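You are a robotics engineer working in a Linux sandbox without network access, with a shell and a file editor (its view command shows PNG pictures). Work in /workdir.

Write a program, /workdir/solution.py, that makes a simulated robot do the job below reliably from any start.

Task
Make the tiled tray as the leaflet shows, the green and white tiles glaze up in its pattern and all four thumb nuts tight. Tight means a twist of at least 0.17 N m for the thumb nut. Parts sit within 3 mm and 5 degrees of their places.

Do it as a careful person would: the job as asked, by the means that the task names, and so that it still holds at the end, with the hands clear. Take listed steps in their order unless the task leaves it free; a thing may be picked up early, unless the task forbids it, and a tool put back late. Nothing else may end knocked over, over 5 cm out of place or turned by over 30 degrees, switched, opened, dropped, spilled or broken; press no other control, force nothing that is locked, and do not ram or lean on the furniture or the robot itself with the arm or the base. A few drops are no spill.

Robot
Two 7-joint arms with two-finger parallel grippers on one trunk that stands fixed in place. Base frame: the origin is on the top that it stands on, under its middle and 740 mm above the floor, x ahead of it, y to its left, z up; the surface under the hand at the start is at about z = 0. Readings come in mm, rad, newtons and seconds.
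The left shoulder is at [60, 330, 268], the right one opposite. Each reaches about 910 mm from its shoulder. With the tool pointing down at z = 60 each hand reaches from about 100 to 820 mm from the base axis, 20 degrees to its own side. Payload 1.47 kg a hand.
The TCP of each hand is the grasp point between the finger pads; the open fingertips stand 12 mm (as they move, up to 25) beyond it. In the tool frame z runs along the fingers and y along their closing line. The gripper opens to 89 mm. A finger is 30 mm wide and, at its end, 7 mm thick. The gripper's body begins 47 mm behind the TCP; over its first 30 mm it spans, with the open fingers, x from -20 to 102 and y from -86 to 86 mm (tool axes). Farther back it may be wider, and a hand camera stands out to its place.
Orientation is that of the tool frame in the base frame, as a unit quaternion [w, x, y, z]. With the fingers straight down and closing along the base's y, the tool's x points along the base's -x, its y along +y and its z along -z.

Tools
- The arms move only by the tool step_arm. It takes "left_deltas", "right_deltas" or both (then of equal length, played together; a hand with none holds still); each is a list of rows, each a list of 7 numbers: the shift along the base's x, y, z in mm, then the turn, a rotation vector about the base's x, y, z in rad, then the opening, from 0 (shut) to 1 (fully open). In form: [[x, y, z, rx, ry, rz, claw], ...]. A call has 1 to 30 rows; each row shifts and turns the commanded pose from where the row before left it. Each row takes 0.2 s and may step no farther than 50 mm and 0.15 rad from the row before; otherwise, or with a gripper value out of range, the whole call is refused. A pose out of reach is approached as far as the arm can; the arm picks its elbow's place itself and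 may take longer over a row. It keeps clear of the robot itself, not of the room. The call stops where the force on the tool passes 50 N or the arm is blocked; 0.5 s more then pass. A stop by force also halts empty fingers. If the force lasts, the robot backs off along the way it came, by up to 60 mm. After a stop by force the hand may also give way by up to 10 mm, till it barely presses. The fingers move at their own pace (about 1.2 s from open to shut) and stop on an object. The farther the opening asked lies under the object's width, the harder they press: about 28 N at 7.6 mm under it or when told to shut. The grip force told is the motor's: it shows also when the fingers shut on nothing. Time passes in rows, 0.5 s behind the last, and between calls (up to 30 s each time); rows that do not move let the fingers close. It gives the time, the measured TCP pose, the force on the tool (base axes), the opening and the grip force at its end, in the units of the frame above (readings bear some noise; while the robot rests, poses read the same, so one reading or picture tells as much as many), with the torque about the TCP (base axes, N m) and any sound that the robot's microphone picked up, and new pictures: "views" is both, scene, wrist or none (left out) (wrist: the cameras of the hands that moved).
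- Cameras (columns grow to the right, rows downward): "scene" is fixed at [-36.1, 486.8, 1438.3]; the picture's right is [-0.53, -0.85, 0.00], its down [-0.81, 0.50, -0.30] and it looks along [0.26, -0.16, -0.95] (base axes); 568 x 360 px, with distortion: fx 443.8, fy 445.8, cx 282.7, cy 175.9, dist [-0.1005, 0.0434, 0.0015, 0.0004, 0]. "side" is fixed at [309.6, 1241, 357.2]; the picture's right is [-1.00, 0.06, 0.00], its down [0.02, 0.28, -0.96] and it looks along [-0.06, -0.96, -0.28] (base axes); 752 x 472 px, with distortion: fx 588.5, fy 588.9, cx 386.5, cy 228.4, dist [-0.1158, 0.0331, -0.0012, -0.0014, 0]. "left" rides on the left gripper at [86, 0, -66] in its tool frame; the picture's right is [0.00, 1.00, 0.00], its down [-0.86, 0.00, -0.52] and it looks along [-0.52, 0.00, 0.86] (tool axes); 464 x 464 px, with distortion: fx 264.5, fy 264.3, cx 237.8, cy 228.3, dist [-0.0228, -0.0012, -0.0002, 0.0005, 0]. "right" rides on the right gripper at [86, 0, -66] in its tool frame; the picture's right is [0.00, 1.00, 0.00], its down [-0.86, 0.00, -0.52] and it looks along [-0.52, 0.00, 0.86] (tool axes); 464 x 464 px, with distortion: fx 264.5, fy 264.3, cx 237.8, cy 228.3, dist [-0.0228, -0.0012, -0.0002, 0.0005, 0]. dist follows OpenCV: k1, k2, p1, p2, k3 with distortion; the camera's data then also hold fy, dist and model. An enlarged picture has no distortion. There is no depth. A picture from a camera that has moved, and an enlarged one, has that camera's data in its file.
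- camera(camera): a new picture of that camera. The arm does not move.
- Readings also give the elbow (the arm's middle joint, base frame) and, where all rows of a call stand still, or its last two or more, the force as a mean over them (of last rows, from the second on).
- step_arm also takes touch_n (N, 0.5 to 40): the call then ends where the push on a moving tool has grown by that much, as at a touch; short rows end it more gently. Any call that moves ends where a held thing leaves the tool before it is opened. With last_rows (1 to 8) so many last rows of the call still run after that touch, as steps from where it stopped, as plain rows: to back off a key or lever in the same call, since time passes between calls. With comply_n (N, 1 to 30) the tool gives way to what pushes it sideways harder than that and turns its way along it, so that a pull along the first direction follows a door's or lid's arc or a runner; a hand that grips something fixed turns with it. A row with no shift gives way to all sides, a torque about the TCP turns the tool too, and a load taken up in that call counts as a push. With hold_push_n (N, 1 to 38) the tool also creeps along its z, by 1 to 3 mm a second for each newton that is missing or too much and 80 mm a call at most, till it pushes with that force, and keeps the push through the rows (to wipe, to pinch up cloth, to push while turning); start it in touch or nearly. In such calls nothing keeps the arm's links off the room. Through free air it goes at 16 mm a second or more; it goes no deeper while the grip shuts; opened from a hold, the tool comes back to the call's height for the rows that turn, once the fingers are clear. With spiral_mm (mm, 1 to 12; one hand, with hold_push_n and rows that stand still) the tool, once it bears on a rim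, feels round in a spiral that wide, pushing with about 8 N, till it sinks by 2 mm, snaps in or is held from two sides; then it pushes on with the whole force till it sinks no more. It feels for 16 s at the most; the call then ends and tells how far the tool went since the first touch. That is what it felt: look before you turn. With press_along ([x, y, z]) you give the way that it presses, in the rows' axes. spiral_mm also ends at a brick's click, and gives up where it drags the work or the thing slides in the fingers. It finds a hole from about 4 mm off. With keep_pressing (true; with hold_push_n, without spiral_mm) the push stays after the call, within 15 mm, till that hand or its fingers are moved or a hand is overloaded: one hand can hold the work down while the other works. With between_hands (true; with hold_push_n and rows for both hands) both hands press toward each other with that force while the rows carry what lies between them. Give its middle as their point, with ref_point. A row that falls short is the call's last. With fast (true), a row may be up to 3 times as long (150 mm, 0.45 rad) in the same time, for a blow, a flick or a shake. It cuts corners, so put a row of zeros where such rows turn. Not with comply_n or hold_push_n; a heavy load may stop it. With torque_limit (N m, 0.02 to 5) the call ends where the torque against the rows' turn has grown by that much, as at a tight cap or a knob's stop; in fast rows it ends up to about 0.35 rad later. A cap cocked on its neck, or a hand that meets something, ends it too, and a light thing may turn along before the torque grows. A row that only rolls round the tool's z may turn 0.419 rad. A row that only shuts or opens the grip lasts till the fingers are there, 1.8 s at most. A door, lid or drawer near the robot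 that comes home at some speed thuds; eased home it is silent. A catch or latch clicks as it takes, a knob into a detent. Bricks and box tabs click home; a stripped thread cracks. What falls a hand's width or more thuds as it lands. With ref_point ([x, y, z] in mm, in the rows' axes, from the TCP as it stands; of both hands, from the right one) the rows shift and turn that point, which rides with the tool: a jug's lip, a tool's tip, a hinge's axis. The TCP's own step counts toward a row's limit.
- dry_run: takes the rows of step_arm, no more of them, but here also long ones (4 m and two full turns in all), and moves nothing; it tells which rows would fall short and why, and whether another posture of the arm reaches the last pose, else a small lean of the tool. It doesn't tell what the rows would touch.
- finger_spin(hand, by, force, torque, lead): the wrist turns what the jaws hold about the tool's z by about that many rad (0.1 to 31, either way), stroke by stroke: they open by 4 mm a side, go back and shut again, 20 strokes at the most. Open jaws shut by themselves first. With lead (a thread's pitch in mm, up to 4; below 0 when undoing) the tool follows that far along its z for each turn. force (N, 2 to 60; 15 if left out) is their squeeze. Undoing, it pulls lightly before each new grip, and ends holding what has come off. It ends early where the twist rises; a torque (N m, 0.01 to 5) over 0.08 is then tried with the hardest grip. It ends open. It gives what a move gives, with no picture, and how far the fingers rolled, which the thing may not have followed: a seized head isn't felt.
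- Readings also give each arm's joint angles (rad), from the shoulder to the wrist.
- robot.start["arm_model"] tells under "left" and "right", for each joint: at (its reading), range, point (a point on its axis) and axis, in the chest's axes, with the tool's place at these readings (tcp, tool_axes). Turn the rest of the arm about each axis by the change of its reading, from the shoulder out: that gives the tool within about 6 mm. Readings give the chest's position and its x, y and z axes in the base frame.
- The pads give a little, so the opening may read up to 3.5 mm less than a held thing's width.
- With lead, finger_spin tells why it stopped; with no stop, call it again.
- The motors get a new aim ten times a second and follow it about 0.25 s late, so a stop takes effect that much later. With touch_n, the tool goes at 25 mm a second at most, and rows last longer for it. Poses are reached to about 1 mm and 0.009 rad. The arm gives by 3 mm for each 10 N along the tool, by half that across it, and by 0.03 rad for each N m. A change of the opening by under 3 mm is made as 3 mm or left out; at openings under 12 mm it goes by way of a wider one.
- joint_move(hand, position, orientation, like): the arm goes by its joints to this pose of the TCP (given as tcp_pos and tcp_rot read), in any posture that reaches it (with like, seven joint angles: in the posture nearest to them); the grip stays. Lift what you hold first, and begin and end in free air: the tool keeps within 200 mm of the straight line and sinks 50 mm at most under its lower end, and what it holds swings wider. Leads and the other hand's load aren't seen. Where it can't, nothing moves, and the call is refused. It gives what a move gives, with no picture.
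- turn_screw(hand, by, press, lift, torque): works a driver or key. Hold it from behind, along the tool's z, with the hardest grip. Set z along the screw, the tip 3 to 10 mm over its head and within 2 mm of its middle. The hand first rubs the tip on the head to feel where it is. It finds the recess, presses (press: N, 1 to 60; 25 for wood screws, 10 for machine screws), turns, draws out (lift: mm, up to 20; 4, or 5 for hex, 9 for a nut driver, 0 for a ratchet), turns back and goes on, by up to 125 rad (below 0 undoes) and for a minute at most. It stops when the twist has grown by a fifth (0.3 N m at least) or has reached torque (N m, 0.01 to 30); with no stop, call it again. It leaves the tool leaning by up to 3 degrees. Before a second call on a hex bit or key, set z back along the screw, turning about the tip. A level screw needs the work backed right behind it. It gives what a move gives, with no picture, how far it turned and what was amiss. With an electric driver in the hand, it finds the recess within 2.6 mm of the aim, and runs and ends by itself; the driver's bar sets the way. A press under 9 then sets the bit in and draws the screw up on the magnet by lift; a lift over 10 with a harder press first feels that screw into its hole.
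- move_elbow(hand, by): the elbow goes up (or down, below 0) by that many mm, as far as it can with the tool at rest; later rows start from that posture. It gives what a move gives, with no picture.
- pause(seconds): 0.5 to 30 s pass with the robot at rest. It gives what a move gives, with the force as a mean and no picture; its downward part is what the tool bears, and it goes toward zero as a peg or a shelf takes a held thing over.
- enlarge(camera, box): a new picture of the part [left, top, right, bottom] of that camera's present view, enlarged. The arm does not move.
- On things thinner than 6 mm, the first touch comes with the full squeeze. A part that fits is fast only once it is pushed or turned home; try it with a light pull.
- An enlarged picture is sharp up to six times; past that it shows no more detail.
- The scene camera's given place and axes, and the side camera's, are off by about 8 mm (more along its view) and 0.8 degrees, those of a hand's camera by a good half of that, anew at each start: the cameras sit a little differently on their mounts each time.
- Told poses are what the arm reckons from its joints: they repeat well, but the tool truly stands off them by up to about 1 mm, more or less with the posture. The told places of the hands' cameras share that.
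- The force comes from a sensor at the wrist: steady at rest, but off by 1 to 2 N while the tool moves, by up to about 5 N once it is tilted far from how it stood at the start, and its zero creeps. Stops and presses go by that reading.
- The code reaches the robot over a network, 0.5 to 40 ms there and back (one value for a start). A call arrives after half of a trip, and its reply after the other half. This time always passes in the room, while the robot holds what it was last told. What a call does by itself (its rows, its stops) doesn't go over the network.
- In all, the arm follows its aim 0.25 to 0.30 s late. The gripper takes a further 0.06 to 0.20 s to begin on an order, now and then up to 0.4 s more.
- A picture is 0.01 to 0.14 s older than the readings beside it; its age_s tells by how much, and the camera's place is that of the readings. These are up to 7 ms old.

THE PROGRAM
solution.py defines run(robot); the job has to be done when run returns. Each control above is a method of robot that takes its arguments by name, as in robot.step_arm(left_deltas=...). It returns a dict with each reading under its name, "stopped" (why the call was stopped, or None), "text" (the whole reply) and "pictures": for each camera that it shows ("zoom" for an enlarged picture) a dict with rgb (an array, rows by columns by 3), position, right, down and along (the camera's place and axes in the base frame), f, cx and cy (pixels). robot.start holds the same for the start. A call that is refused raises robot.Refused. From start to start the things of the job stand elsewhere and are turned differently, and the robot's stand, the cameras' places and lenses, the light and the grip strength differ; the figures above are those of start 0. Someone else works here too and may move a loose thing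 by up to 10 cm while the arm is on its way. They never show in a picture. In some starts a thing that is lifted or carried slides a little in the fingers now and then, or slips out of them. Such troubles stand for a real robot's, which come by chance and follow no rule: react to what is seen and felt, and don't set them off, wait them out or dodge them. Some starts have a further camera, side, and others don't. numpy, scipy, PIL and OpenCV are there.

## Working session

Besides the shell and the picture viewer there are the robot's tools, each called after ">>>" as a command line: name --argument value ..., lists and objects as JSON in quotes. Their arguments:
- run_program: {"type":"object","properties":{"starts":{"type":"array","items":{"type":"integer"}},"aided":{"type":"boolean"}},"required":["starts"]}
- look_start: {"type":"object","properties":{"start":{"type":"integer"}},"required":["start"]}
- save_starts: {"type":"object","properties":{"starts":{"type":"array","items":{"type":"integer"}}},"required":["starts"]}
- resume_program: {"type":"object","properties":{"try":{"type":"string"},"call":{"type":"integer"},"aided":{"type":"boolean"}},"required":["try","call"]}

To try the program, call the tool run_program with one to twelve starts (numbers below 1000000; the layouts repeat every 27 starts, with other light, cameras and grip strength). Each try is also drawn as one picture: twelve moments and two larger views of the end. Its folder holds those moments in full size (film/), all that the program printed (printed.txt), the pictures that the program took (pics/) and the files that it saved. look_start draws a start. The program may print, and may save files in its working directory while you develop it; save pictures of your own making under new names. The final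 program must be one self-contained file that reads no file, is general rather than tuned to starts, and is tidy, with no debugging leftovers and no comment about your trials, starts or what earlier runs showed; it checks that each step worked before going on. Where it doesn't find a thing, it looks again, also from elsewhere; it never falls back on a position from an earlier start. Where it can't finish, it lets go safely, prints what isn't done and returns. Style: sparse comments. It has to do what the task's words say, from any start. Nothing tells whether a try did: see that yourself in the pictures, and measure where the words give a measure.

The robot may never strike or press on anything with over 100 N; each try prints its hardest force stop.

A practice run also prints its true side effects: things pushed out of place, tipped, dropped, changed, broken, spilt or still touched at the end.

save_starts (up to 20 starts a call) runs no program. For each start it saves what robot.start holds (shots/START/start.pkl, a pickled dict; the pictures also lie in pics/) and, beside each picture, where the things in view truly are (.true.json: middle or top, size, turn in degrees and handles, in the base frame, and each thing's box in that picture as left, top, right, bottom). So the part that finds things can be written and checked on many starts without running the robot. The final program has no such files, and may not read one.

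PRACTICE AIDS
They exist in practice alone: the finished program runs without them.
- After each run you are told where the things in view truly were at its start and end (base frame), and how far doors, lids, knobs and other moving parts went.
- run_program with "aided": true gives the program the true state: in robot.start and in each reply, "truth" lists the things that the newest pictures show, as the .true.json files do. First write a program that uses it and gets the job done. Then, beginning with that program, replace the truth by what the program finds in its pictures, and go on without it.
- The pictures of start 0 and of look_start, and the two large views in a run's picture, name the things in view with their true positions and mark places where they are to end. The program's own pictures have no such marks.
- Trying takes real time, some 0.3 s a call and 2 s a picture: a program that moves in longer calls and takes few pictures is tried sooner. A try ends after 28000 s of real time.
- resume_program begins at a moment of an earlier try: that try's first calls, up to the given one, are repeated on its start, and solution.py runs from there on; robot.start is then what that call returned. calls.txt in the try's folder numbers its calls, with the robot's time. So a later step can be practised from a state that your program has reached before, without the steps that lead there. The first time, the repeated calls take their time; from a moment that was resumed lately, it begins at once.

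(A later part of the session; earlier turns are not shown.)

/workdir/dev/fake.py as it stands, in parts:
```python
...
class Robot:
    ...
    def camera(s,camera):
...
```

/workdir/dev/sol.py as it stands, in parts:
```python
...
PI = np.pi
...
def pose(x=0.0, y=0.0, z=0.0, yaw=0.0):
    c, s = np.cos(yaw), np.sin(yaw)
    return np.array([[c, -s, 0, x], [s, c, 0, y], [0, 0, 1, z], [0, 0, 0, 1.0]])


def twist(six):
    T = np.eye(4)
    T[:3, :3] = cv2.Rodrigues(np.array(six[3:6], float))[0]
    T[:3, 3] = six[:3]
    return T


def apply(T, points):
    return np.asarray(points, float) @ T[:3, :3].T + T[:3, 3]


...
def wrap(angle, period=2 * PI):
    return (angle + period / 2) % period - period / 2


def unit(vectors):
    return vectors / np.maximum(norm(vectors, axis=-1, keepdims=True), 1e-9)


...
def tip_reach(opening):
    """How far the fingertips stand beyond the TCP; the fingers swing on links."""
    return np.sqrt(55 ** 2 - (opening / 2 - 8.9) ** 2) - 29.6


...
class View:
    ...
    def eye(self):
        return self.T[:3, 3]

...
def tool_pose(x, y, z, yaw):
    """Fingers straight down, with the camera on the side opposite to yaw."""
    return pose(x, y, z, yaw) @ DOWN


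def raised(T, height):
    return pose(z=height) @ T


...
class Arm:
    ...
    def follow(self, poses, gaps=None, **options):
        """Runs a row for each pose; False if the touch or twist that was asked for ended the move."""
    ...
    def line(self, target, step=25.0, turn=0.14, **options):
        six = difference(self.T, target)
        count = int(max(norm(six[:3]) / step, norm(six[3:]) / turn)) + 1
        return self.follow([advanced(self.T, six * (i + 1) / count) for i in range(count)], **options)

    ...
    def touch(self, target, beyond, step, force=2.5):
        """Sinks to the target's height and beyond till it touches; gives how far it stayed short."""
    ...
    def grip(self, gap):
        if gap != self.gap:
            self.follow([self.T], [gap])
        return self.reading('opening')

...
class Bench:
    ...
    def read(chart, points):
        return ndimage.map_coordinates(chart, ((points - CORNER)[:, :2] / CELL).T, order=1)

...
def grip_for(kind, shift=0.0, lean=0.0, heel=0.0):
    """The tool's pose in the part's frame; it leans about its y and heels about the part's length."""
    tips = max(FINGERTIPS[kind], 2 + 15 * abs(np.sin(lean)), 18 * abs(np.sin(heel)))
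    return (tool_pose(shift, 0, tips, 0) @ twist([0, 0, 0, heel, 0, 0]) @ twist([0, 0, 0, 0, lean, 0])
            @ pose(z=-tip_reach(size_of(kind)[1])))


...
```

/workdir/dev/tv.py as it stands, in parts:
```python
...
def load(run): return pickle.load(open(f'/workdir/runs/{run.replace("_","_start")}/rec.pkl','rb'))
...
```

```bash
cd /workdir; W=200 dev/lg 017_12 575 592; echo ----; W=200 dev/lg 017_19 152 160; echo ...; W=200 dev/lg 017_19 336 346; echo ----; W=200 dev/lg 017_3 16 23
```

```text
575 touch (297.9,-179.1,35.8|-139.9 t1.1) 0 -> -0.39 F[0.4 0.7 0.3] dev[-0.4 -0.5 -6. ] open36.3
577 set_aside R [[L (-38.0,0.0,31.4|-0.0)]] []
577 go R (66.4,143.7,73.9|129.8 t57.3) r474 roll-2.4 rows19 risk 0.79 max 0.79 q35 [-0.3 -0.1] elb 30
577 go L (183.2,646.8,330.0|-37.3) r340 roll1.3 rows3 risk 0.02 max 0.02 q35 [0. 0.] elb 12
581 touch (66.4,143.7,28.9|129.8 t57.3) 6 -> 0.43 F[0.5 0. 0.7] dev[-0.1 0.3 3.6] open20.0
584 MISHAP the long rail could not be taken in a way that suits its place
584 free_hands
584 examine lr(50.0,130.2,0.0|130.0)
584 go R (113.9,124.0,165.0|174.4) r457 roll-1.5 rows15 risk 0.62 max 0.80 q35 [0.2 0.4] elb 32
584 go L (384.8,430.4,330.0|-88.9) r340 roll1.3 rows7 risk 0.02 max 0.02 q35 [0.2 0.1] elb 27
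587 unwind -> None [-0.4 -0.5 0.1 2.2 0. 1.4 1.3] (386.6,430.9,328.9|-89.2)
588 KEY right hand  row 3 (row 3: the arm would meet the other arm; short by 8.0 mm and 0.07 rad)
588 MISHAP the right hand did not get to its aim
588 free_hands
588 examine lr(50.0,130.2,0.0|130.0)
588 go R (146.3,76.4,165.0|150.8) r416 roll-1.9 rows8 risk 0.16 max 0.47 q35 [0.2 0.3] elb 26
589 KEY right hand  row 1 (row 1: the arm would meet the other arm; short by 12.0 mm and 0.105 rad)
589 MISHAP the right hand did not get to its aim
589 free_hands
589 examine lr(50.0,130.2,0.0|130.0)
589 go R (113.7,122.7,165.0|173.3) r456 roll-1.6 rows12 risk 1.20 max 1.52 q35 [0.2 0.3] elb 26
589 go L (400.0,329.9,330.0|-106.4) r340 roll1.3 rows3 risk 0.02 max 0.02 q35 [0.1 0. ] elb 8
591 KEY right hand  row 1 (row 1: the arm would meet the other arm; short by 6.0 mm and 0.07 rad)
591 MISHAP the right hand did not get to its aim
591 free_hands
591 examine lr(50.0,130.2,0.0|130.0)
591 go R (155.9,161.3,165.0|-163.6) r501 roll-1.1 rows16 risk 0.23 max 0.53 q35 [0.2 0.3] elb 25
592 KEY right hand  row 1 (row 1: the arm would meet the other arm; short by 17.0 mm and 0.122 rad)
592 MISHAP the right hand did not get to its aim
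592 free_hands
----
155 touch (235.6,-337.9,31.4|90.0 t25.8) 0 -> 0.10 F[-0.5 0.7 0.9] dev[-0. -0.3 0.8] open36.0
157 set_aside L [[L (-38.0,0.0,31.4|-0.0)]] []
158 gauge_load L -> ['0.88/0.53/0.75', '0.88/0.52/0.75', '0.88/0.52/0.75'] grasp(4.4,-1.5,-32.9|-0.0 t24.7) err[ 1. 2.2 -0.2]0.2
159 KEY left hand  row 3 (row 3: the arm would meet the other arm; short by 0.0 mm and 0.105 rad)
159 MISHAP the left hand did not get to its aim
159 free_hands
159 set_aside L
160 gauge_load L -> ['0.91/0.51/0.76'] grasp(4.2,-1.6,-32.2|-0.1 t25.0) err[1.5 2.3 0.8]0.2 TILT8
160 go L (532.1,300.3,76.0|-85.9 t25.0) r473 roll1.7 rows40 risk 0.07 max 1.03 q35 [ 0.4 -0.7] elb 62
...
337 rummage [view] white tile -> [0.81046873 wt(317.3,54.1,12.6|96.3)] 
337 RECOG 0.94 wt(317.3,56.2,18.5|95.6 t25.6) None err[-0.6 0.1 -2.4]0.6 TILT27
337 examine -> True clutter 0
337 examine gt(187.2,221.4,1.8|149.2)
337 go R (226.2,219.8,126.3|177.5) r574 roll-1.3 rows26 risk 1.30 max 1.30 q35 [ 0.3 -0. ] elb 9
339 go R (226.2,219.6,126.3|177.2) r574 roll-1.3 rows1 risk 1.30 max 1.30 q35 [ 0.1 -0.1] elb 11
341 go R (186.7,221.5,126.3|-2.7) r566 roll1.7 rows31 risk 2.13 max 2.13 q35 [ 0.1 -0.1] elb 11
342 KEY right hand  row 27 (row 27: the arm would meet the other arm; short by 10.0 mm and 0.105 rad)
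342 MISHAP the right hand did not get to its aim
342 free_hands
342 examine gt(187.2,221.4,1.8|149.2)
342 go R (246.8,171.9,126.3|140.2) r535 roll-1.9 rows26 risk 0.42 max 0.85 q35 [-0.1 0. ] elb 6
344 go R (226.1,224.9,126.3|-174.9) r579 roll-1.2 rows6 risk 1.42 max 1.42 q35 [-0.2 0.1] elb 13
346 go R (186.7,221.4,126.3|5.3) r566 roll1.9 rows31 risk 2.63 max 2.63 q35 [-0. 0.] elb 0
----
17 mount [ -3.5 0.4 7.3 5.3 0.2 -12.7] 0.73 b(363.4,329.7,0.0|5.8) err[0.4 0.7]-0.2
17 + new sr(356.2,79.5,-0.1|93.3) err[ 0.2 1.5 -0.1]0.3
17 + new tn(146.4,234.7,0.0|86.1) err[-0.6 0.7 0. ]
17 + new tn(424.3,142.6,-0.0|84.9) err[ 0.3 3.6 -0. ]
17 + new tn(447.4,11.6,-0.0|101.2) err[-0.6 5.6 -0. ]
17 + new tn(555.6,-38.3,-0.0|179.9) err[-1.4 5.7 -0. ]
17 + new gt(464.8,536.1,9.3|5.4) err[ 1.8 2.1 -3.2]0.4
17 + new gt(119.2,425.8,6.4|167.1) err[-4.8 -0.2 -6.1]0.1
17 - gone gt(461.9,538.4,7.6|5.5) err[-1.1 4.4 -4.9]0.5
17 + new gt(465.5,541.3,6.8|5.2) err[ 2.5 7.3 -5.7]0.2
18 calibrate R
18 go R (224.9,267.3,300.0|24.3) r620 roll2.3 rows15 risk 0.59 max 0.59 q35 [-0. -0.] elb 6
18 go L (150.7,563.0,330.0|-175.5) r250 roll-1.1 rows12 risk 0.01 max 0.01 q35 [-0.2 -0.1] elb 26
21 unwind -> None [-1.1 -0.8 -0. 2.4 -0. 1.5 -1.1] (151.2,561.8,330.2|-175.9)
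22 KEY right hand  row 15 (row 15: the arm would meet the other arm; short by 25.0 mm and 0.07 rad)
22 MISHAP the right hand did not get to its aim
22 free_hands
```

```bash
cd /workdir; cat dev/kin0.py; cat > dev/t16.py <<'E'
import sys,glob,pickle
sys.path.insert(0,'/workdir/dev')
from sol import *
np.set_printoptions(precision=0,suppress=True,linewidth=200)
def chain(start,name,q):
    m=start['arm_model'][name]; T=np.eye(4); pts=[]
    for i in range(7):
        p,a=np.array(m['point'][i],float),np.array(m['axis'][i],float)
        pts.append(apply(T,p))
        T=T@pose(*p)@twist([0,0,0,*(a*(q[i]-m['at'][i]))])@pose(*-p)
    pts.append(apply(T,m['tcp']))
    return np.array(pts)+start['chest position']
if __name__=='__main__':
  for d in sorted(glob.glob('/workdir/runs/01[4-7]*')):
    if 'would meet' not in open(d+'/out.txt').read(): continue
    start,rec,_=pickle.load(open(d+'/rec.pkl','rb'))
    last=None
    for i,(n,k,r) in enumerate(rec):
        if isinstance(r,dict):
            ks=[x for x in r if ' hand ' in x and 'would meet' in str(r[x])]
            if ks:
                me=ks[0].split()[0]; ot='left' if me=='right' else 'right'
                A=chain(start,me,r[me+'_joint angles']); B=chain(start,ot,r[ot+'_joint angles'])
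                if last is not None and norm(A[-1]-last)<25: continue
                last=A[-1]
                B=np.r_[[B[0]*[1,1,0]],B]
                best_=min((cdist(np.linspace(A[a],A[a+1],30),np.linspace(B[b],B[b+1],30)).min(),a,b) for a in range(7) for b in range(8))
                T=pose(*r[me+'_tcp_pos']);T[:3,:3]=Rotation.from_quat(np.roll(r[me+'_tcp_rot'],-1)).as_matrix()
                print(d[-11:],i+1,me,'tcp',A[-1],'d %.0f seg %d/%d'%best_,'shoulder in tool',apply(inv(T),B[1]),'q1 %.1f q2 %.1f'%tuple(r[ot+'_joint angles'][:2]), r[ks[0]][-75:-30])
E
python3 dev/t16.py; python3 - <<'E'
import pickle,numpy as np
s=pickle.load(open('/workdir/runs/017_start6/rec.pkl','rb'))[0]
m=s['arm_model']['right']; print(np.round(m['point']),np.round(m['axis'],2),m['at'])
E
```

```text
from scipy.optimize import least_squares
def wrap(a): return (a+np.pi)%(2*np.pi)-np.pi
class Kin:
    def __init__(s,start,h):
        m=start['arm_model'][h]; s.q0=np.array(m['at']); s.lim=np.array(m['range']); ch=np.array(start['chest position'])
        s.pt=np.array(m['point'])+ch; s.ax=np.array(m['axis']); s.tcp=np.array(m['tcp'])+ch; s.R=np.array(m['tool_axes']).T; s.base=s.pt[0]; s.sg=s.ax[0][2]
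    def fk(s,q):
        R=np.eye(3);t=np.zeros(3);J=[]
        for i in range(7):
            p=R@s.pt[i]+t;a=R@s.ax[i];J.append((p,a))
            Q=cv2.Rodrigues(a*(q[i]-s.q0[i]))[0];R=Q@R;t=Q@(t-p)+p
        return R@s.tcp+t,R@s.R,J
    def planar(s,p,yaw):
        d=np.array(p)-s.base; be=np.arctan2(d[1],d[0]); rel=(yaw-be)%(2*np.pi)
        def full(x): return np.array([s.sg*be,x[0],0,x[1],0,x[2],s.sg*(np.pi-rel)])
        def r(x):
            t,R,_=s.fk(full(x)); return np.r_[t-p,300*R[:2,2]]
        o=least_squares(r,[0,2,1.]); return full(o.x),np.abs(o.fun).max()
def R2q(R): x=Rot.from_matrix(R).as_quat(); return [float(x[3]),float(x[0]),float(x[1]),float(x[2])]
def jm(b,h,p,yaw):
    q,e=Kin(b.r.start,h).planar(p,yaw); c=b.last['clock']
    try: b.last=b.r.joint_move(hand=h,position=[float(x) for x in p],orientation=R2q(down(yaw)),like=[float(x) for x in q])
    except b.r.Refused as ex: print('REFUSED',ex); return
    print('jm',np.round(p),q.round(2),b.last[h+'_joint angles'],round(b.last['clock']-c,1),b.last['stopped'])
[[  60. -330.    0.]
 [  60. -330.    0.]
 [  48. -432.  274.]
 [  92. -407.  286.]
 [ 377. -204.  250.]
 [ 377. -204.  250.]
 [ 436. -156.  152.]] [[ 0.    0.    1.  ]
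 [-0.99  0.12  0.  ]
 [-0.04 -0.35  0.94]
 [-0.53  0.8   0.27]
 [ 0.74  0.6  -0.31]
 [-0.63  0.78 -0.  ]
 [-0.   -0.   -1.  ]] [1.45281, -0.35936, -0.89605, 2.13122, -0.29356, 1.25576, -2.45707]Traceback (most recent call last):
  File "/workdir/dev/t16.py", line 15, in <module>
    if 'would meet' not in open(d+'/out.txt').read(): continue
                           ~~~~^^^^^^^^^^^^^^
FileNotFoundError: [Errno 2] No such file or directory: '/workdir/runs/014_start13/out.txt'
```

View /workdir/start0/pics/000_side.png

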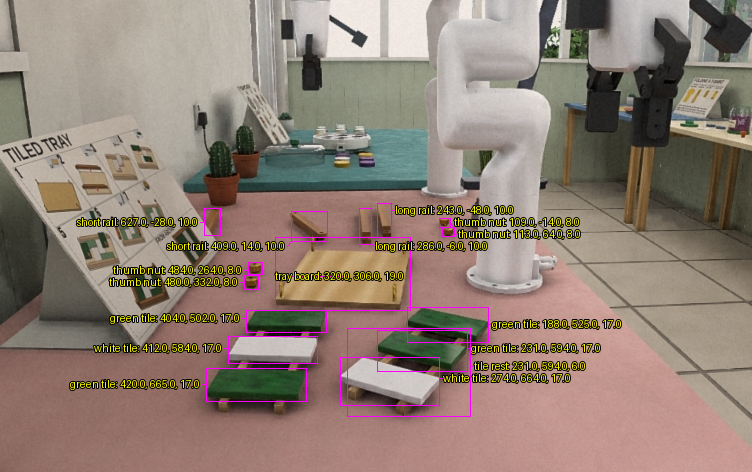

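```bash
cd /workdir; python3 - <<'E'
s=open('dev/t16.py').read()
s=s.replace("if 'would meet' not in open","import os\n    if not os.path.exists(d+'/out.txt') or 'would meet' not in open")
s=s.replace("""                print(d[-11:]""","""                sense=np.sign(start['arm_model'][ot]['axis'][0][2]); F=pose(*B[1][:2],0,sense*r[ot+'_joint angles'][0])
                print('   flange',apply(inv(F),A[-2]),'wrist',apply(inv(F),A[-3]),'tcp',apply(inv(F),A[-1]),'cam',apply(inv(F)@T,[86,0,-66]))
                print(d[-11:]""")
open('dev/t16.py','w').write(s)
E
python3 dev/t16.py | cut -c1-170
```

```text
   flange [ -38. -169.  222.] wrist [-125. -202.  303.] tcp [ -20. -107.   87.] cam [ -49. -208.  109.]
015_start10 527 right tcp [132. 249.  87.] d 108 seg 6/0 shoulder in tool [-175.   10. -115.] q1 -0.9 q2 -0.5 ow 1 (row 1: the arm would meet the other arm
   flange [ -59. -461.  221.] wrist [ -82. -533.  318.] tcp [ -59. -461.   72.] cam [ -41. -544.  137.]
/015_start9 143 right tcp [  47. -134.   72.] d 465 seg 5/0 shoulder in tool [-437. -156. -196.] q1 -0.1 q2 -0.8  (row 1: the arm would meet the robot's body;
   flange [ 41. 190. 305.] wrist [-33. 200. 402.] tcp [ 41. 190. 155.] cam [ 54. 275. 221.]
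016_start19 84 left tcp [ 207. -203.  155.] d 194 seg 6/0 shoulder in tool [-194.  -12. -111.] q1 -0.6 q2 -0.5  (row 28: the arm would meet the other arm; s
   flange [  97. -190.  435.] wrist [  59. -255.  533.] tcp [  97. -191.  286.] cam [  22. -149.  351.]
016_start20 250 right tcp [201. 169. 286.] d 213 seg 6/2 shoulder in tool [178. 119.  16.] q1 -0.2 q2 0.0  4 (row 4: the arm would meet the other arm; 
   flange [  39. -204.  392.] wrist [ -23. -248.  489.] tcp [  39. -203.  242.] cam [ 124. -194.  309.]
016_start20 286 right tcp [217. 195. 242.] d 207 seg 6/0 shoulder in tool [ -18. -206.  -25.] q1 -0.7 q2 -0.8 ow 2 (row 2: the arm would meet the other arm
   flange [108. 167. 370.] wrist [ 92. 242. 467.] tcp [108. 167. 220.] cam [167. 105. 286.]
/016_start9 165 left tcp [ 172. -166.  220.] d 199 seg 6/0 shoulder in tool [ 47. 194. -49.] q1 -0.0 q2 -0.5  4 (row 4: the arm would meet the other arm; 
   flange [  48. -163.  238.] wrist [  72. -199.  353.] tcp [ -42. -192.  122.] cam [  23. -261.  174.]
017_start12 588 right tcp [ 90. 135. 122.] d 170 seg 5/0 shoulder in tool [-170.   17. -175.] q1 -0.4 q2 -0.5 w 3 (row 3: the arm would meet the other arm;
   flange [ 84. 138. 216.] wrist [ 22. 227. 274.] tcp [143. 102.  83.] cam [165.  57. 179.]
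017_start19 159 left tcp [ 236. -338.   83.] d 162 seg 6/0 shoulder in tool [  74.  146. -196.] q1 -0.7 q2 -0.5  3 (row 3: the arm would meet the other arm; 
   flange [  39. -207.  276.] wrist [  -8. -266.  373.] tcp [  38. -207.  126.] cam [  -0. -130.  192.]
017_start19 342 right tcp [179. 156. 126.] d 210 seg 6/0 shoulder in tool [ 202.   58. -143.] q1 -0.4 q2 -0.5  (row 27: the arm would meet the other arm; s
   flange [  78. -151.  275.] wrist [  36. -214.  373.] tcp [  78. -153.  126.] cam [134. -87. 191.]
017_start19 352 right tcp [193. 221. 126.] d 170 seg 6/0 shoulder in tool [  65. -158. -144.] q1 -0.4 q2 -0.5 1 (row 11: the arm would meet the other arm; 
   flange [  48. -192.  276.] wrist [  -0. -251.  373.] tcp [  48. -192.  126.] cam [ -13. -131.  192.]
017_start19 357 right tcp [181. 173. 126.] d 198 seg 6/0 shoulder in tool [ 171.  100. -142.] q1 -0.4 q2 -0.5 28 (row 28: the arm would meet the other arm;
   flange [  67. -162.  280.] wrist [  17. -219.  377.] tcp [  66. -163.  130.] cam [ -18. -181.  197.]
017_start19 363 right tcp [186. 208. 130.] d 176 seg 6/0 shoulder in tool [  31.  173. -138.] q1 -0.4 q2 -0.5  7 (row 7: the arm would meet the other arm; 
   flange [116. 198. 304.] wrist [106. 245. 417.] tcp [ 66. 217. 164.] cam [ 57. 129. 226.]
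017_start20 1025 left tcp [ 228. -177.  164.] d 226 seg 6/0 shoulder in tool [ 227.   22. -103.] q1 -0.5 q2 -0.5 0 (row 20: the arm would meet the other arm; 
   flange [ 111. -153.  278.] wrist [  71. -219.  375.] tcp [ 112. -152.  128.] cam [ 47. -95. 194.]
017_start22 222 right tcp [239. 270. 128.] d 189 seg 6/0 shoulder in tool [ 185.   38. -139.] q1 -0.6 q2 -0.5 20 (row 20: the arm would meet the other arm;
   flange [  44. -202.  276.] wrist [   2. -265.  373.] tcp [  45. -201.  126.] cam [  37. -115.  193.]
017_start22 239 right tcp [214. 192. 126.] d 206 seg 6/0 shoulder in tool [ 204.  -27. -140.] q1 -0.6 q2 -0.5 0 (row 10: the arm would meet the other arm; 
   flange [   7. -201.  451.] wrist [ -66. -220.  548.] tcp [   7. -201.  301.] cam [ -54. -141.  367.]
/017_start3 22 right tcp [245. 250. 301.] d 203 seg 6/2 shoulder in tool [147. 139.  33.] q1 -1.1 q2 -0.8 5 (row 15: the arm would meet the other arm; 
   flange [  42. -173.  277.] wrist [  13. -244.  374.] tcp [  58. -178.  128.] cam [ 85. -97. 195.]
/017_start3 171 right tcp [156. 169. 128.] d 178 seg 5/0 shoulder in tool [ 143. -107. -151.] q1 -0.2 q2 -0.8 2 (row 2: the arm would meet the other arm; s
   flange [ 117. -182.  321.] wrist [  93. -254.  418.] tcp [ 117. -182.  171.] cam [  74. -108.  237.]
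/017_start3 179 right tcp [191. 158. 171.] d 216 seg 6/0 shoulder in tool [217. -10. -97.] q1 -0.1 q2 -0.8 10 (row 10: the arm would meet the other arm;
   flange [  38. -222.  322.] wrist [  -3. -287.  418.] tcp [  38. -222.  172.] cam [  53. -137.  239.]
/017_start3 195 right tcp [170. 134. 172.] d 225 seg 6/0 shoulder in tool [212. -76. -95.] q1 -0.3 q2 -0.5  5 (row 5: the arm would meet the other arm; 
   flange [  25. -175.  259.] wrist [  12. -250.  356.] tcp [  24. -175.  109.] cam [ -23. -246.  175.]
/017_start3 209 right tcp [141. 173. 109.] d 177 seg 5/0 shoulder in tool [-131.  118. -160.] q1 -0.3 q2 -0.5 5 (row 5: the arm would meet the other arm; s
   flange [ -0. 246. 380.] wrist [-57. 298. 477.] tcp [  0. 245. 230.] cam [-35. 167. 296.]
/017_start6 145 left tcp [ 198. -127.  230.] d 245 seg 6/0 shoulder in tool [ 224. -100.  -37.] q1 -0.6 q2 -0.8 6 (row 26: the arm would meet the other arm; 
   flange [  -9. -222.  285.] wrist [ -77. -254.  382.] tcp [  -9. -222.  135.] cam [ -22. -137.  201.]
/017_start6 282 right tcp [223. 179. 135.] d 222 seg 6/2 shoulder in tool [ 218.   42. -134.] q1 -0.9 q2 -0.8 w 5 (row 5: the arm would meet the other arm;
   flange [ -10. -212.  276.] wrist [ -72. -255.  374.] tcp [ -11. -212.  126.] cam [ -19. -126.  192.]
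/017_start6 289 right tcp [189. 161. 126.] d 212 seg 5/2 shoulder in tool [ 210.   30. -142.] q1 -0.7 q2 -0.5 2 (row 22: the arm would meet the other arm; 
```

```bash
cd /workdir; W=190 dev/lg 017_12 72 135 "go \|rummage\|track\|unwind" | head -70
```

```text
72 put_in S0
72 pick R lr(509.9,-185.7,0.2|176.3) (-38.0,0.0,31.4|-0.0) 0 36.00
77 touch (547.9,-187.0,31.4|176.2) 0 -> -0.40 F[0.5 0.2 0. ] dev[ 0.3 0.3 -1.8] open36.3
81 gauge_load R -> ['0.90/0.60/0.17'] grasp(38.3,0.3,-30.6|-0.3) err[ 0.4 -0.2 -0.1]-0.2
86 touch (283.5,18.1,40.6|0.2) 3 -> 0.18 F[-0.2 0. 0.1] dev[-0.5 -0. -5.4] open18.0
87 gauge_load R -> ['0.99/0.48/0.18'] grasp(37.3,0.3,-29.7|-0.3) err[-0.8 -0.2 1.5]-0.4
92 put_in S1
92 move_aside lr(302.9,-142.7,4.7|78.7 t2.8) [[L (-38.0,0.0,31.4|-0.0)]]
92 pick R lr(302.9,-142.7,4.7|78.7 t2.8) (0.0,0.0,31.4|-0.0) 3.14 36.00
97 touch (301.4,-142.4,36.1|-101.3 t2.8) 0 -> -0.20 F[ 0.4 0.1 -0.1] dev[ 0.3 -0.2 -3.3] open35.6
99 set_aside R [[L (-38.0,0.0,31.4|-0.0)]] []
104 INJECT long rail (362.6,-169.2,105.1|-101.4 t15.4)
104 MISHAP X
104 free_hands
104 forget lr(365.9,-169.8,69.3|-101.6 t41.8)
106 examine lr(371.4,-168.5,6.0|73.5)
112 RECOG 0.92 lr(370.0,-169.4,5.2|75.1 t2.7) [-1. 0.3 0. ] err[ 0.4 -0.5 6.2]0.1 TILT90
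112 examine -> True clutter 0
114 put_in S1
114 move_aside lr(370.0,-169.4,5.2|75.1 t2.7) [[L (-38.0,0.0,31.4|-0.0)]]
114 pick R lr(370.0,-169.4,5.2|75.1 t2.7) (0.0,0.0,31.4|-0.0) 3.14 36.00
119 touch (371.4,-169.8,36.6|-104.9 t2.7) 0 -> -0.59 F[0. 0. 0.] dev[0.1 0.2 2.7] open35.6
121 set_aside R [[L (-38.0,0.0,31.4|-0.0)]] []
124 touch (310.7,-205.5,28.9|-104.8 t57.3) 6 -> 0.53 F[ 0.4 -0.2 -0.2] dev[-0.2 0.1 -1.3] open20.0
127 examine lr(289.7,-199.8,0.0|-104.9)
135 RECOG 0.95 lr(279.0,-196.6,5.0|75.2) [-1. 0.3 -0. ] err[1. 0.4 6. ]0.2 TILT90
135 examine -> True clutter 0
135 move_aside lr(279.0,-196.6,5.0|75.2) [[L (-38.0,0.0,31.4|-0.0)]]
135 pick R lr(279.0,-196.6,5.0|75.2) (0.0,0.0,31.4|-0.0) 3.14 36.00
```

```bash
cd /workdir; ls runs/017_start12 | head; sed -n 120,129p runs/017_start12/calls.txt | cut -c1-200; cat dev/mkres.py; cat dev/e6.py | head -30; grep -h "RECOG.*lr\|RECOG.*sr" runs/017_start{3,12,20,17}/out.txt | sed 's/  */ /g' | cut -c1-120 | head -40
```

```text
calls.txt
film
film.png
out.txt
pics
printed.txt
rec.pkl
solution.py
states.pkl
120 203.4 s step_arm
121 204.8 s step_arm
122 206.9 s step_arm
123 208.1 s step_arm
124 211.2 s step_arm
125 212.3 s step_arm
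126 213.7 s step_arm
127 214.8 s step_arm
128 219.7 s step_arm
129 227.0 s step_arm
# mkres.py RUN CALL -> dev/res.py ; resume at the printed call
import sys,pickle,base64
S=pickle.load(open('/workdir/runs/%s/states.pkl'%sys.argv[1].replace('_','_start'),'rb')); i=max(k for k in S if k<=int(sys.argv[2])); print('call',i)
open('/workdir/dev/res.py','w').write("DEV['state']=pickle.loads(zlib.decompress(base64.b64decode(%r)))\n"%base64.b64encode(S[i]))
import time,pickle
OUT=open('out.txt','w'); LOG=[]
np.set_printoptions(precision=2,suppress=True,linewidth=200)
def P(*a): print(*a,file=OUT,flush=True)
def run(robot):
    t=time.time()
    try: job(robot)
    finally: pickle.dump(LOG,open('log.pkl','wb')); print('real',time.time()-t)
def job(robot):
    L,R=Arm(robot,'left'),Arm(robot,'right')
    def say(t): P(t,R.reply['clock'],'z %.1f'%R.T[2,3],'err',difference(R.T,R.measured())*[1,1,1,1000,1000,1000],R.reading('opening'),R.reading('grasp_force'),R.reading('contact_force'),R.reading('torque'),R.reply['stopped'],R.reply.get('sound',''))
    def look(tag):
        v=R.look(); LOG.append(dict(R.picture,tag=tag,hand='right',tool=v.tool,E=R.error,opening=float(R.reading('opening')))); return v
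    T=robot.start['truth']; b=[t for t in T if t['name']=='tray board'][0]; x,y=b['centre'][:2]
    board=Part('board',pose(x,y,0,np.radians(b['yaw'])))
    L.straighten(L.from_polar([230,1,330,0,0]))
    V=[]
    for dx,dy,z,roll in((-60,60,290,-1.8),(60,-80,290,0),(50,50,290,1.8),(0,0,170,.6)):
        p=R.polar(tool_pose(x+dx,y+dy,z,0));p[3]=roll;R.straighten(R.from_polar(p));V.append(look('cal'))
    R.error,s=fit_mount(V,board);R.calibrated=True;P(R.error,s,board.T)
    nuts=[t['centre'] for t in T if t['name']=='thumb nut']; n=min(nuts,key=lambda c:abs(norm(np.array(c[:2])-R.shoulder[:2])-350)+max(0,c[0]-420))
    nut=Part('thumb nut',pose(*n[:2]))
    def at(x,y,z,roll): p=R.polar(tool_pose(x,y,z,0));p[3]=roll;return R.from_polar(p)
    G=at(*n[:2],6+25.4,1.3)
    R.grip(40);R.straighten(raised(G,55)@pose(x=-60));v=look('pre');P(fit([v],[nut],[],lying(),6),nut.T[:3,3])
    G[:2,3]=nut.T[:2,3];R.line(raised(G,20));R.line(G,5);say('down');v2=look('around');P(fit([v,v2],[nut],[],lying(2),3),nut.T[:3,3])
    R.grip(12);say('held');look('held');grasp=inv(R.measured())@nut.T;P('grasp',grasp[:3,3]);g=grasp[:3,3]*[1,0,1]
    R.line(raised(R.T,90))
    s=min([apply(board.T,[u,v,37]) for u,v in STUDS],key=lambda c:abs(norm(c[:2]-R.shoulder[:2])-400)+max(0,c[0]-330))
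    S=at(*s,1.3)@pose(*-g)
 85 145 RECOG 0.98 sr(355.6,48.4,0.6|93.8) None err[0.6 0.4 0.6]-0.2
 140 246 RECOG 0.80 lr(154.6,127.5,-7.5|87.3 t7.7) [ 1. -0. 0.1] err[-2.7 4.5 -9.6]0.3 TILT156
 203 374 RECOG 0.86 lr(166.6,123.4,-4.0|90.6 t1.8) [-1. -0. 0.] err[-2.1 4.3 -3. ]0.6 TILT90
 245 463 RECOG 0.99 lr(219.6,-76.0,5.6|60.5 t0.7) [-0.9 0.5 -0. ] err[0.5 1.1 6.6]0.5 TILT90
 271 514 RECOG 0.95 lr(411.5,-120.0,5.0|0.5 t3.7) [ 0. -1. -0.1] err[0.5 0.3 5.9]0.5 TILT90
 299 580 RECOG 0.97 lr(350.1,-188.1,4.4|0.6 t0.4) [ 0. -1. 0.] err[1.1 0.9 5.4]-0.4 TILT90
 323 631 RECOG 0.83 lr(446.0,-58.4,1.5|31.1 t1.1) [ 0.5 -0.9 -0. ] err[2. 1.4 2.5]0.1 TILT90
 344 682 RECOG 0.97 lr(498.3,-149.4,5.1|1.7 t1.3) [ 0. -1. -0.] err[0.3 0.4 6.1]-0.3 TILT90
 367 740 RECOG 0.99 lr(280.5,556.3,5.2|61.2 t0.5) [-0.9 0.5 -0. ] err[-0.6 0.3 6.2]0.2 TILT90
 70 116 RECOG 0.96 lr(302.9,-142.7,4.7|78.7 t2.8) [-1. 0.2 -0. ] err[-0.6 -0.6 5.7]-0.3 TILT90
 112 189 RECOG 0.92 lr(370.0,-169.4,5.2|75.1 t2.7) [-1. 0.3 0. ] err[ 0.4 -0.5 6.2]0.1 TILT90
 135 236 RECOG 0.95 lr(279.0,-196.6,5.0|75.2) [-1. 0.3 -0. ] err[1. 0.4 6. ]0.2 TILT90
 161 288 RECOG 0.95 lr(435.8,-158.7,4.1|14.6 t0.4) [-0.3 1. 0. ] err[-0.2 -0.8 5.1]-0.4 TILT90
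 182 327 RECOG 0.96 lr(227.7,-68.7,4.7|14.3) [-0.2 1. -0. ] err[-0.3 -0.6 5.7]-0.7 TILT90
 203 369 RECOG 0.97 lr(280.7,-160.5,4.6|43.5 t0.7) [-0.7 0.7 0. ] err[-0.2 -0.6 5.6]-0.5 TILT90
 228 414 RECOG 0.92 lr(99.0,-0.1,5.1|132.7 t1.0) [-0.7 -0.7 0. ] err[ 0.1 -0. 6.1]-0.3 TILT90
 251 469 RECOG 0.96 lr(513.1,494.0,6.0|103.2 t0.8) [1. 0.2 0. ] err[-1.1 0.9 7. ]0.2 TILT90
 273 514 RECOG 0.91 lr(572.9,523.8,5.2|103.1 t2.5) [ 1. 0.2 -0. ] err[-0.7 0.8 6.2]0.1 TILT90
 299 570 RECOG 0.91 lr(337.0,583.6,4.9|73.1 t2.2) [-1. 0.3 0. ] err[-0.6 0.5 5.9]0.1 TILT90
 320 613 RECOG 0.91 lr(277.2,584.7,4.9|73.3 t1.7) [-1. 0.3 0. ] err[-0.5 -0.3 5.9]0.3 TILT90
 342 660 RECOG 0.94 lr(481.8,525.5,5.5|103.7) [1. 0.2 0. ] err[-1.2 0.5 6.5]-0.3 TILT90
 364 711 RECOG 0.96 lr(603.8,456.1,4.8|73.6 t2.7) [ 1. -0.3 -0. ] err[0.3 0.9 5.7]-0.4 TILT90
 386 761 RECOG 0.97 lr(434.6,-213.8,4.4|162.4 t1.2) [-0.3 -1. -0. ] err[-0.4 -0. 5.4]-0.6 TILT90
 410 815 RECOG 0.95 lr(504.8,-156.2,4.2|162.1 t1.1) [ 0.3 1. -0. ] err[-0.2 0. 5.2]-0.9 TILT90
 429 853 RECOG 0.97 lr(534.0,-218.3,4.8|161.9 t0.3) [ 0.3 1. -0. ] err[-0. -0.3 5.8]-0.1 TILT90
 456 909 RECOG 0.95 lr(228.5,-97.5,5.0|11.8) [-0.2 1. 0. ] err[0.5 0.5 6. ]-0.2 TILT90
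 478 954 RECOG 0.96 lr(574.7,487.4,5.1|72.4) [ 1. -0.3 0. ] err[-0.4 0.4 6.1]0.4 TILT90
 503 1006 RECOG 0.95 lr(313.5,-237.4,4.2|131.6 t1.2) [-0.7 -0.7 -0. ] err[-0.7 -0.5 5.2]-0.4 TILT90
 522 1034 RECOG 0.98 lr(249.7,-357.8,5.8|131.1) [-0.8 -0.7 -0. ] err[-0.3 0.2 6.8]-0.9 TILT90
 549 1097 RECOG 0.95 lr(357.7,-209.7,4.5|40.3 t2.5) [ 0.6 -0.8 -0. ] err[-0. -1. 5.5]-0.7 TILT90
 570 1134 RECOG 0.97 lr(297.5,-178.7,4.4|40.1 t1.1) [ 0.6 -0.8 -0. ] err[-0.4 -0.8 5.4]-0.9 TILT90
 78 123 RECOG 0.81 lr(412.9,140.1,10.8|84.1 t0.7) None err[-0.2 1.1 0.8]0.1
 119 194 RECOG 0.90 lr(276.7,-115.1,5.2|78.7 t2.7) None err[0.6 0.4 0.2]0.7 TILT2
 154 262 RECOG 0.84 lr(148.9,-174.3,-0.6|107.7 t0.6) None err[ 0.8 0.7 -0.6]0.7
 640 1049 RECOG 0.97 sr(328.4,198.9,26.6|172.5 t3.7) None err[-0.2 0.1 0.6]-0.5 TILT4
 711 1168 RECOG 0.93 sr(362.3,-56.4,1.1|11.6 t1.0) [ 0.2 -1. -0. ] err[0.3 0.4 2.1]-0.4 TILT90
 731 1204 RECOG 0.94 sr(361.2,-62.2,0.3|12.8 t0.7) [ 0.2 -1. 0. ] err[ 0.2 -0.1 1.3]0.8 TILT90
 752 1242 RECOG 0.93 sr(353.1,-154.7,-0.2|13.3 t3.1) [ 0.2 -1. 0.1] err[ 0. -0.2 0.8]0.3 TILT90
 771 1275 RECOG 0.91 sr(263.8,-120.9,-0.0|14.0) [ 0.2 -1. 0. ] err[-0.2 0.1 1. ]1.0 TILT90
 796 1328 RECOG 0.92 sr(345.0,-215.4,1.1|163.5 t5.1) [-0.3 -1. -0.1] err[0.7 0.8 2.1]-0.5 TILT90
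```

```bash
cd /workdir; cat > dev/e7.py <<'E'
np.set_printoptions(precision=1,suppress=True,linewidth=200)
def run(robot):
    R=Arm(robot,'right') if 'arm_model' in robot.start else None
    def rail():
        T=robot.camera(camera='right')['truth']
        return min([t for t in T if 'long rail' in t['name']],key=lambda t:norm(np.array(t['centre'])-R.T[:3,3]))
    def say(tag):
        t=rail(); return '%s t%d %s'%(tag,t['tilt'],(apply(inv(F),t['centre'])[1:]))
    t=[t for t in robot.start['truth'] if 'long rail' in t['name']]
    t=min(t,key=lambda t:norm(np.array(t['centre'][:2])-[330,-150]))
    yaw=np.radians(t['yaw']); yaw=wrap(yaw+1.8,PI)-1.8
    R.line(raised(R.T,300-R.T[2,3]))
    for heel,play,way,deep in [(1,2,0,11),(-1,2,0,11),(1,6,0,11),(-1,6,0,11),(1,6,1,11),(-1,6,1,11),(1,10,2,11),(-1,10,2,11),(1.15,6,1,11),(-1.15,6,1,11),(.85,6,1,11),(-.85,6,1,11)]:
        F=pose(*t['centre'][:2],0,wrap(np.radians(t['yaw'])-yaw,PI)+yaw)
        G=F@tool_pose(0,0,deep+tip_reach(19),0)
        R.grip(38);R.line(raised(G,50));R.line(G,8);R.grip(8);R.line(raised(G,30))
        H=F@grip_for('long rail',0,0,heel)
        R.line(raised(H,30));R.line(raised(H,12)); s=R.touch(H,6,1.5); o=[say('down%.1f'%s)]
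        R.follow([R.T @ pose(y=play * round(R.T[2, 1])*(way!=2))] * 3, [18 + 2 * play] * 3); o+=[say('open')]
        d=-R.T[:3,2]
        if way: d=unit(d*[1,1,0])
        R.line(pose(*d*10)@R.T,3); o+=[say('10')]
        R.line(pose(*d*15)@R.T,5); R.line(raised(R.T,40)); R.line(raised(G,60)); o+=[say('end')]
        print(heel,play,way,' | '.join(o)); t=rail()
E
cat dev/sol.py dev/e7.py > solution.py; grep -n "long rail" runs/017_start12/out.txt | head -3; grep "new" runs/017_start12/out.txt | head -20 | cut -c1-70
```

```text
51:  58   97   INJECT long rail (286.7,-107.7,106.6|-102.7 t34.2)
56:  60   99  rummage [view] long rail -> [0.78062475 lr(302.2,-147.3,6.0|80.2)] 
63:  70  116   rummage [view view view] long rail -> [0.82704335 lr(303.2,-143.3,-4.0|80.2)] 
  19   24   + new tn(397.3,-243.0,0.0|134.8) err[-3.7 -0.   0. ]
  19   24   + new gt(383.3,434.3,4.2|33.8) err[ 7.3  7.3 -8.3]-0.2
  19   24   + new gt(243.3,333.2,1.9|24.8) err[  3.3   7.2 -10.6]-0.2
  19   24   + new lr(259.0,-187.1,0.1|100.4) err[-2.  -0.1  0.1]-0.6
  19   24   + new tn(179.4,-181.6,-0.0|72.3) err[-1.6  0.4 -0. ]
  19   24   + new tn(615.6,-182.3,-0.0|114.8) err[ 89.6 157.7  -0. ]
  19   24   + new tn(418.8,-61.4,0.0|178.2) err[-1.2 -1.4  0. ]
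  33   49   + new lr(511.8,-183.7,0.1|176.8) err[1.8 0.3 0.1]-0.2
  33   49   + new gt(470.2,301.7,3.1|34.5) err[ 1.2 10.7 -9.4]0.5
  38   62  + new sr(469.8,-8.6,-0.1|89.3) err[-0.2 -0.6 -0.1]0.3
  40   65  + new wt(421.4,361.9,9.2|34.6) err[-1.6  2.9 -3.3]0.6
  42   72  + new wt(167.6,472.8,9.5|25.5) err[-1.4 -1.2 -3. ]0.5
  42   72  + new gt(377.7,425.3,7.8|34.5) err[ 1.7 -1.7 -4.7]0.5
  42   72  + new gt(202.0,395.0,3.8|25.5) err[-2.  -5.  -8.7]0.5
  44   76  + new tn(526.2,-339.7,-0.0|86.9) err[ 0.2  0.3 -0. ]
  46   79  + new sr(397.0,-398.8,-0.2|135.0) err[ 0.  -0.8 -0.2]0.0
```

```bash
cd /workdir; sed -i 's/-\[330,-150\]/-[512,-183]/; s/yaw=wrap(yaw+1.8,PI)-1.8/yaw=wrap(yaw,PI)+PI/; s/    R.line(raised(R.T,300-R.T\[2,3\]))/    J=Assembly(robot);R=J.arms[1];J.travel(R,tool_pose(512,-183,200,yaw))/' dev/e7.py; cat dev/sol.py dev/e7.py > solution.py
```

```text
(no output)
```

>>> run_program --starts '[12]' --aided true

```text
start 12: the program ran to its end; ended at 229 s after 215 calls; force stops 0; side effects: none; picture: runs/018_start12/film.png
truly, at the start (base frame, mm): tray board middle [321.0, 105.0, 19.0], turned 1.0 degrees; long rail middle [261.0, -187.0, 10.0], turned 101.0 degrees; short rail middle [397.0, -398.0, 10.0], turned -45.0 degrees; long rail middle [510.0, -184.0, 10.0], turned 177.0 degrees; short rail middle [470.0, -8.0, 10.0], turned 89.0 degrees; white tile middle [423.0, 359.0, 17.0], turned 34.0 degrees; white tile middle [169.0, 474.0, 17.0], turned 25.0 degrees; green tile middle [240.0, 326.0, 17.0], turned 25.0 degrees; green tile middle [204.0, 400.0, 17.0], turned 25.0 degrees; green tile middle [469.0, 291.0, 17.0], turned 34.0 degrees; green tile middle [376.0, 427.0, 17.0], turned 34.0 degrees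; thumb nut middle [401.0, -243.0, 8.0], turned 4.0 degrees; thumb nut middle [420.0, -60.0, 8.0], turned -147.0 degrees; thumb nut middle [181.0, -182.0, 8.0], turned 164.0 degrees; thumb nut middle [526.0, -340.0, 8.0], turned -153.0 degrees; tile rest middle [423.0, 359.0, 6.0], turned -56.0 degrees
truly, at the end (base frame, mm): tray board middle [321.0, 105.0, 19.0], turned 1.0 degrees; long rail middle [261.0, -187.0, 10.0], turned 101.0 degrees; short rail middle [397.0, -398.0, 10.0], turned -45.0 degrees; long rail middle [509.0, -177.0, 9.0], turned 175.0 degrees; short rail middle [470.0, -8.0, 10.0], turned 89.0 degrees; white tile middle [423.0, 359.0, 17.0], turned 34.0 degrees; white tile middle [169.0, 474.0, 17.0], turned 25.0 degrees; green tile middle [240.0, 326.0, 17.0], turned 25.0 degrees; green tile middle [204.0, 400.0, 17.0], turned 25.0 degrees; green tile middle [469.0, 291.0, 17.0], turned 34.0 degrees; green tile middle [376.0, 427.0, 17.0], turned 34.0 degrees; thumb nut middle [401.0, -243.0, 8.0], turned 4.0 degrees; thumb nut middle [420.0, -60.0, 8.0], turned -147.0 degrees; thumb nut middle [181.0, -182.0, 8.0], turned 164.0 degrees; thumb nut middle [526.0, -340.0, 8.0], turned -153.0 degrees; tile rest middle [423.0, 359.0, 6.0], turned -56.0 degrees
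1 2 0 down-0.4 t57 [-2. 14.] | open t53 [-2. 13.] | 10 t90 [4. 9.] | end t90 [4. 9.]
-1 2 0 down0.2 t32 [ 1.1 15. ] | open t90 [12.  9.] | 10 t90 [12.  9.] | end t90 [12.  9.]
1 6 0 down0.2 t147 [-1.9 14. ] | open t90 [-22.   9.] | 10 t90 [-22.   9.] | end t90 [-22.   9.]
-1 6 0 down0.3 t33 [ 1. 15.] | open t90 [12.  9.] | 10 t90 [12.  9.] | end t90 [12.  9.]
1 6 1 down0.5 t147 [-2. 14.] | open t90 [-16.   9.] | 10 t90 [-16.   9.] | end t90 [-16.   9.]
-1 6 1 down0.3 t33 [ 1.9 15. ] | open t90 [12.  9.] | 10 t90 [12.  9.] | end t90 [12.  9.]
1 10 2 down0.4 t147 [-2. 14.] | open t90 [-15.   9.] | 10 t90 [-15.   9.] | end t90 [-15.   9.]
-1 10 2 down0.3 t33 [ 2. 14.] | open t39 [ 2. 13.] | 10 t0 [-6. 10.] | end t0 [-6. 10.]
1.15 6 1 down10.9 t66 [-0.9 27. ] | open t0 [-13.  10.] | 10 t0 [-13.  10.] | end t0 [-13.  10.]
-1.15 6 1 down10.8 t66 [ 1. 27.] | open t0 [ 5. 10.] | 10 t0 [ 5. 10.] | end t0 [ 5. 10.]
0.85 6 1 down0.2 t49 [-0. 13.] | open t50 [-0. 13.] | 10 t90 [8.1 9. ] | end t90 [7.1 9. ]
-0.85 6 1 down1.4 t42 [ 0.9 14. ] | open t90 [13.  9.] | 10 t90 [13.  9.] | end t90 [13.  9.]
```

```bash
cd /workdir; python3 - <<'E'
import re
s=open('dev/e7.py').read()
s=re.sub(r"in \[\(1,2,0,11\).*\]:","in [(h*a,2,w,d) for a,w,d in [(1,0,11),(1,1,11),(1,1,13),(1.04,1,13),(1.04,0,13),(1.04,1,14.5),(1.04,1,10),(1.07,1,13)] for h in (1,-1)]:",s)
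s=s.replace("*(way!=2)","*0")
open('dev/e7.py','w').write(s)
E
cat dev/sol.py dev/e7.py > solution.py
```

```text
(no output)
```

>>> run_program --starts '[12]' --aided true

```text
start 12: the program ran to its end; ended at 314 s after 296 calls; force stops 0; side effects: none; picture: runs/019_start12/film.png
truly, at the start (base frame, mm): tray board middle [321.0, 105.0, 19.0], turned 1.0 degrees; long rail middle [261.0, -187.0, 10.0], turned 101.0 degrees; short rail middle [397.0, -398.0, 10.0], turned -45.0 degrees; long rail middle [510.0, -184.0, 10.0], turned 177.0 degrees; short rail middle [470.0, -8.0, 10.0], turned 89.0 degrees; white tile middle [423.0, 359.0, 17.0], turned 34.0 degrees; white tile middle [169.0, 474.0, 17.0], turned 25.0 degrees; green tile middle [240.0, 326.0, 17.0], turned 25.0 degrees; green tile middle [204.0, 400.0, 17.0], turned 25.0 degrees; green tile middle [469.0, 291.0, 17.0], turned 34.0 degrees; green tile middle [376.0, 427.0, 17.0], turned 34.0 degrees; thumb nut middle [401.0, -243.0, 8.0], turned 4.0 degrees; thumb nut middle [420.0, -60.0, 8.0], turned -147.0 degrees; thumb nut middle [181.0, -182.0, 8.0], turned 164.0 degrees; thumb nut middle [526.0, -340.0, 8.0], turned -153.0 degrees; tile rest middle [423.0, 359.0, 6.0], turned -56.0 degrees
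truly, at the end (base frame, mm): tray board middle [321.0, 105.0, 19.0], turned 1.0 degrees; long rail middle [261.0, -187.0, 10.0], turned 101.0 degrees; short rail middle [397.0, -398.0, 10.0], turned -45.0 degrees; long rail middle [506.0, -195.0, 10.0], turned -177.0 degrees; short rail middle [470.0, -8.0, 10.0], turned 89.0 degrees; white tile middle [423.0, 359.0, 17.0], turned 34.0 degrees; white tile middle [169.0, 474.0, 17.0], turned 25.0 degrees; green tile middle [240.0, 326.0, 17.0], turned 25.0 degrees; green tile middle [204.0, 400.0, 17.0], turned 25.0 degrees; green tile middle [469.0, 291.0, 17.0], turned 34.0 degrees; green tile middle [376.0, 427.0, 17.0], turned 34.0 degrees; thumb nut middle [401.0, -243.0, 8.0], turned 4.0 degrees; thumb nut middle [420.0, -60.0, 8.0], turned -147.0 degrees; thumb nut middle [181.0, -182.0, 8.0], turned 164.0 degrees; thumb nut middle [526.0, -340.0, 8.0], turned -153.0 degrees; tile rest middle [423.0, 359.0, 6.0], turned -56.0 degrees
1 2 0 down-0.5 t57 [-1. 14.] | open t47 [-2. 13.] | 10 t90 [6. 9.] | end t90 [5. 9.]
-1 2 0 down0.3 t33 [ 2. 14.] | open t40 [ 3. 13.] | 10 t0 [-5. 10.] | end t0 [-5. 10.]
1 2 1 down-0.4 t57 [ 0.1 14. ] | open t48 [-1.9 13. ] | 10 t66 [ 4. 12.] | end t90 [8.1 9. ]
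-1 2 1 down0.2 t33 [ 1.1 14. ] | open t90 [14.1  9. ] | 10 t90 [14.1  9. ] | end t90 [14.1  9. ]
1 2 1 down0.4 t147 [-4. 13.] | open t90 [-17.   9.] | 10 t90 [-17.   9.] | end t90 [-17.   9.]
-1 2 1 down0.2 t33 [ 3. 14.] | open t36 [ 3. 13.] | 10 t0 [ 1. 10.] | end t0 [ 1. 10.]
1.04 2 1 down1.9 t59 [-2. 16.] | open t0 [-16.  10.] | 10 t0 [-16.  10.] | end t0 [-16.  10.]
-1.04 2 1 down2.3 t59 [ 3. 16.] | open t0 [17.1 10. ] | 10 t0 [17.1 10. ] | end t0 [17.1 10. ]
1.04 2 0 down1.9 t59 [-2. 16.] | open t0 [-21.  10.] | 10 t0 [-21.  10.] | end t0 [-21.  10.]
-1.04 2 0 down2.0 t59 [ 2. 16.] | open t0 [20. 10.] | 10 t0 [20. 10.] | end t0 [20. 10.]
1.04 2 1 down2.5 t60 [-3.9 16. ] | open t0 [-18.  10.] | 10 t0 [-18.  10.] | end t0 [-18.  10.]
-1.04 2 1 down1.9 t59 [ 2.9 16. ] | open t0 [18. 10.] | 10 t0 [18. 10.] | end t0 [18. 10.]
1.04 2 1 down2.0 t59 [ 1. 18.] | open t0 [-10.  10.] | 10 t0 [-10.  10.] | end t0 [-10.  10.]
-1.04 2 1 down2.2 t60 [ 0. 18.] | open t0 [17. 10.] | 10 t0 [17. 10.] | end t0 [17. 10.]
1.07 2 1 down4.4 t61 [-2. 19.] | open t0 [-15.  10.] | 10 t0 [-15.  10.] | end t0 [-15.  10.]
-1.07 2 1 down4.8 t61 [ 3. 19.] | open t0 [13. 10.] | 10 t0 [13. 10.] | end t0 [13. 10.]
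```

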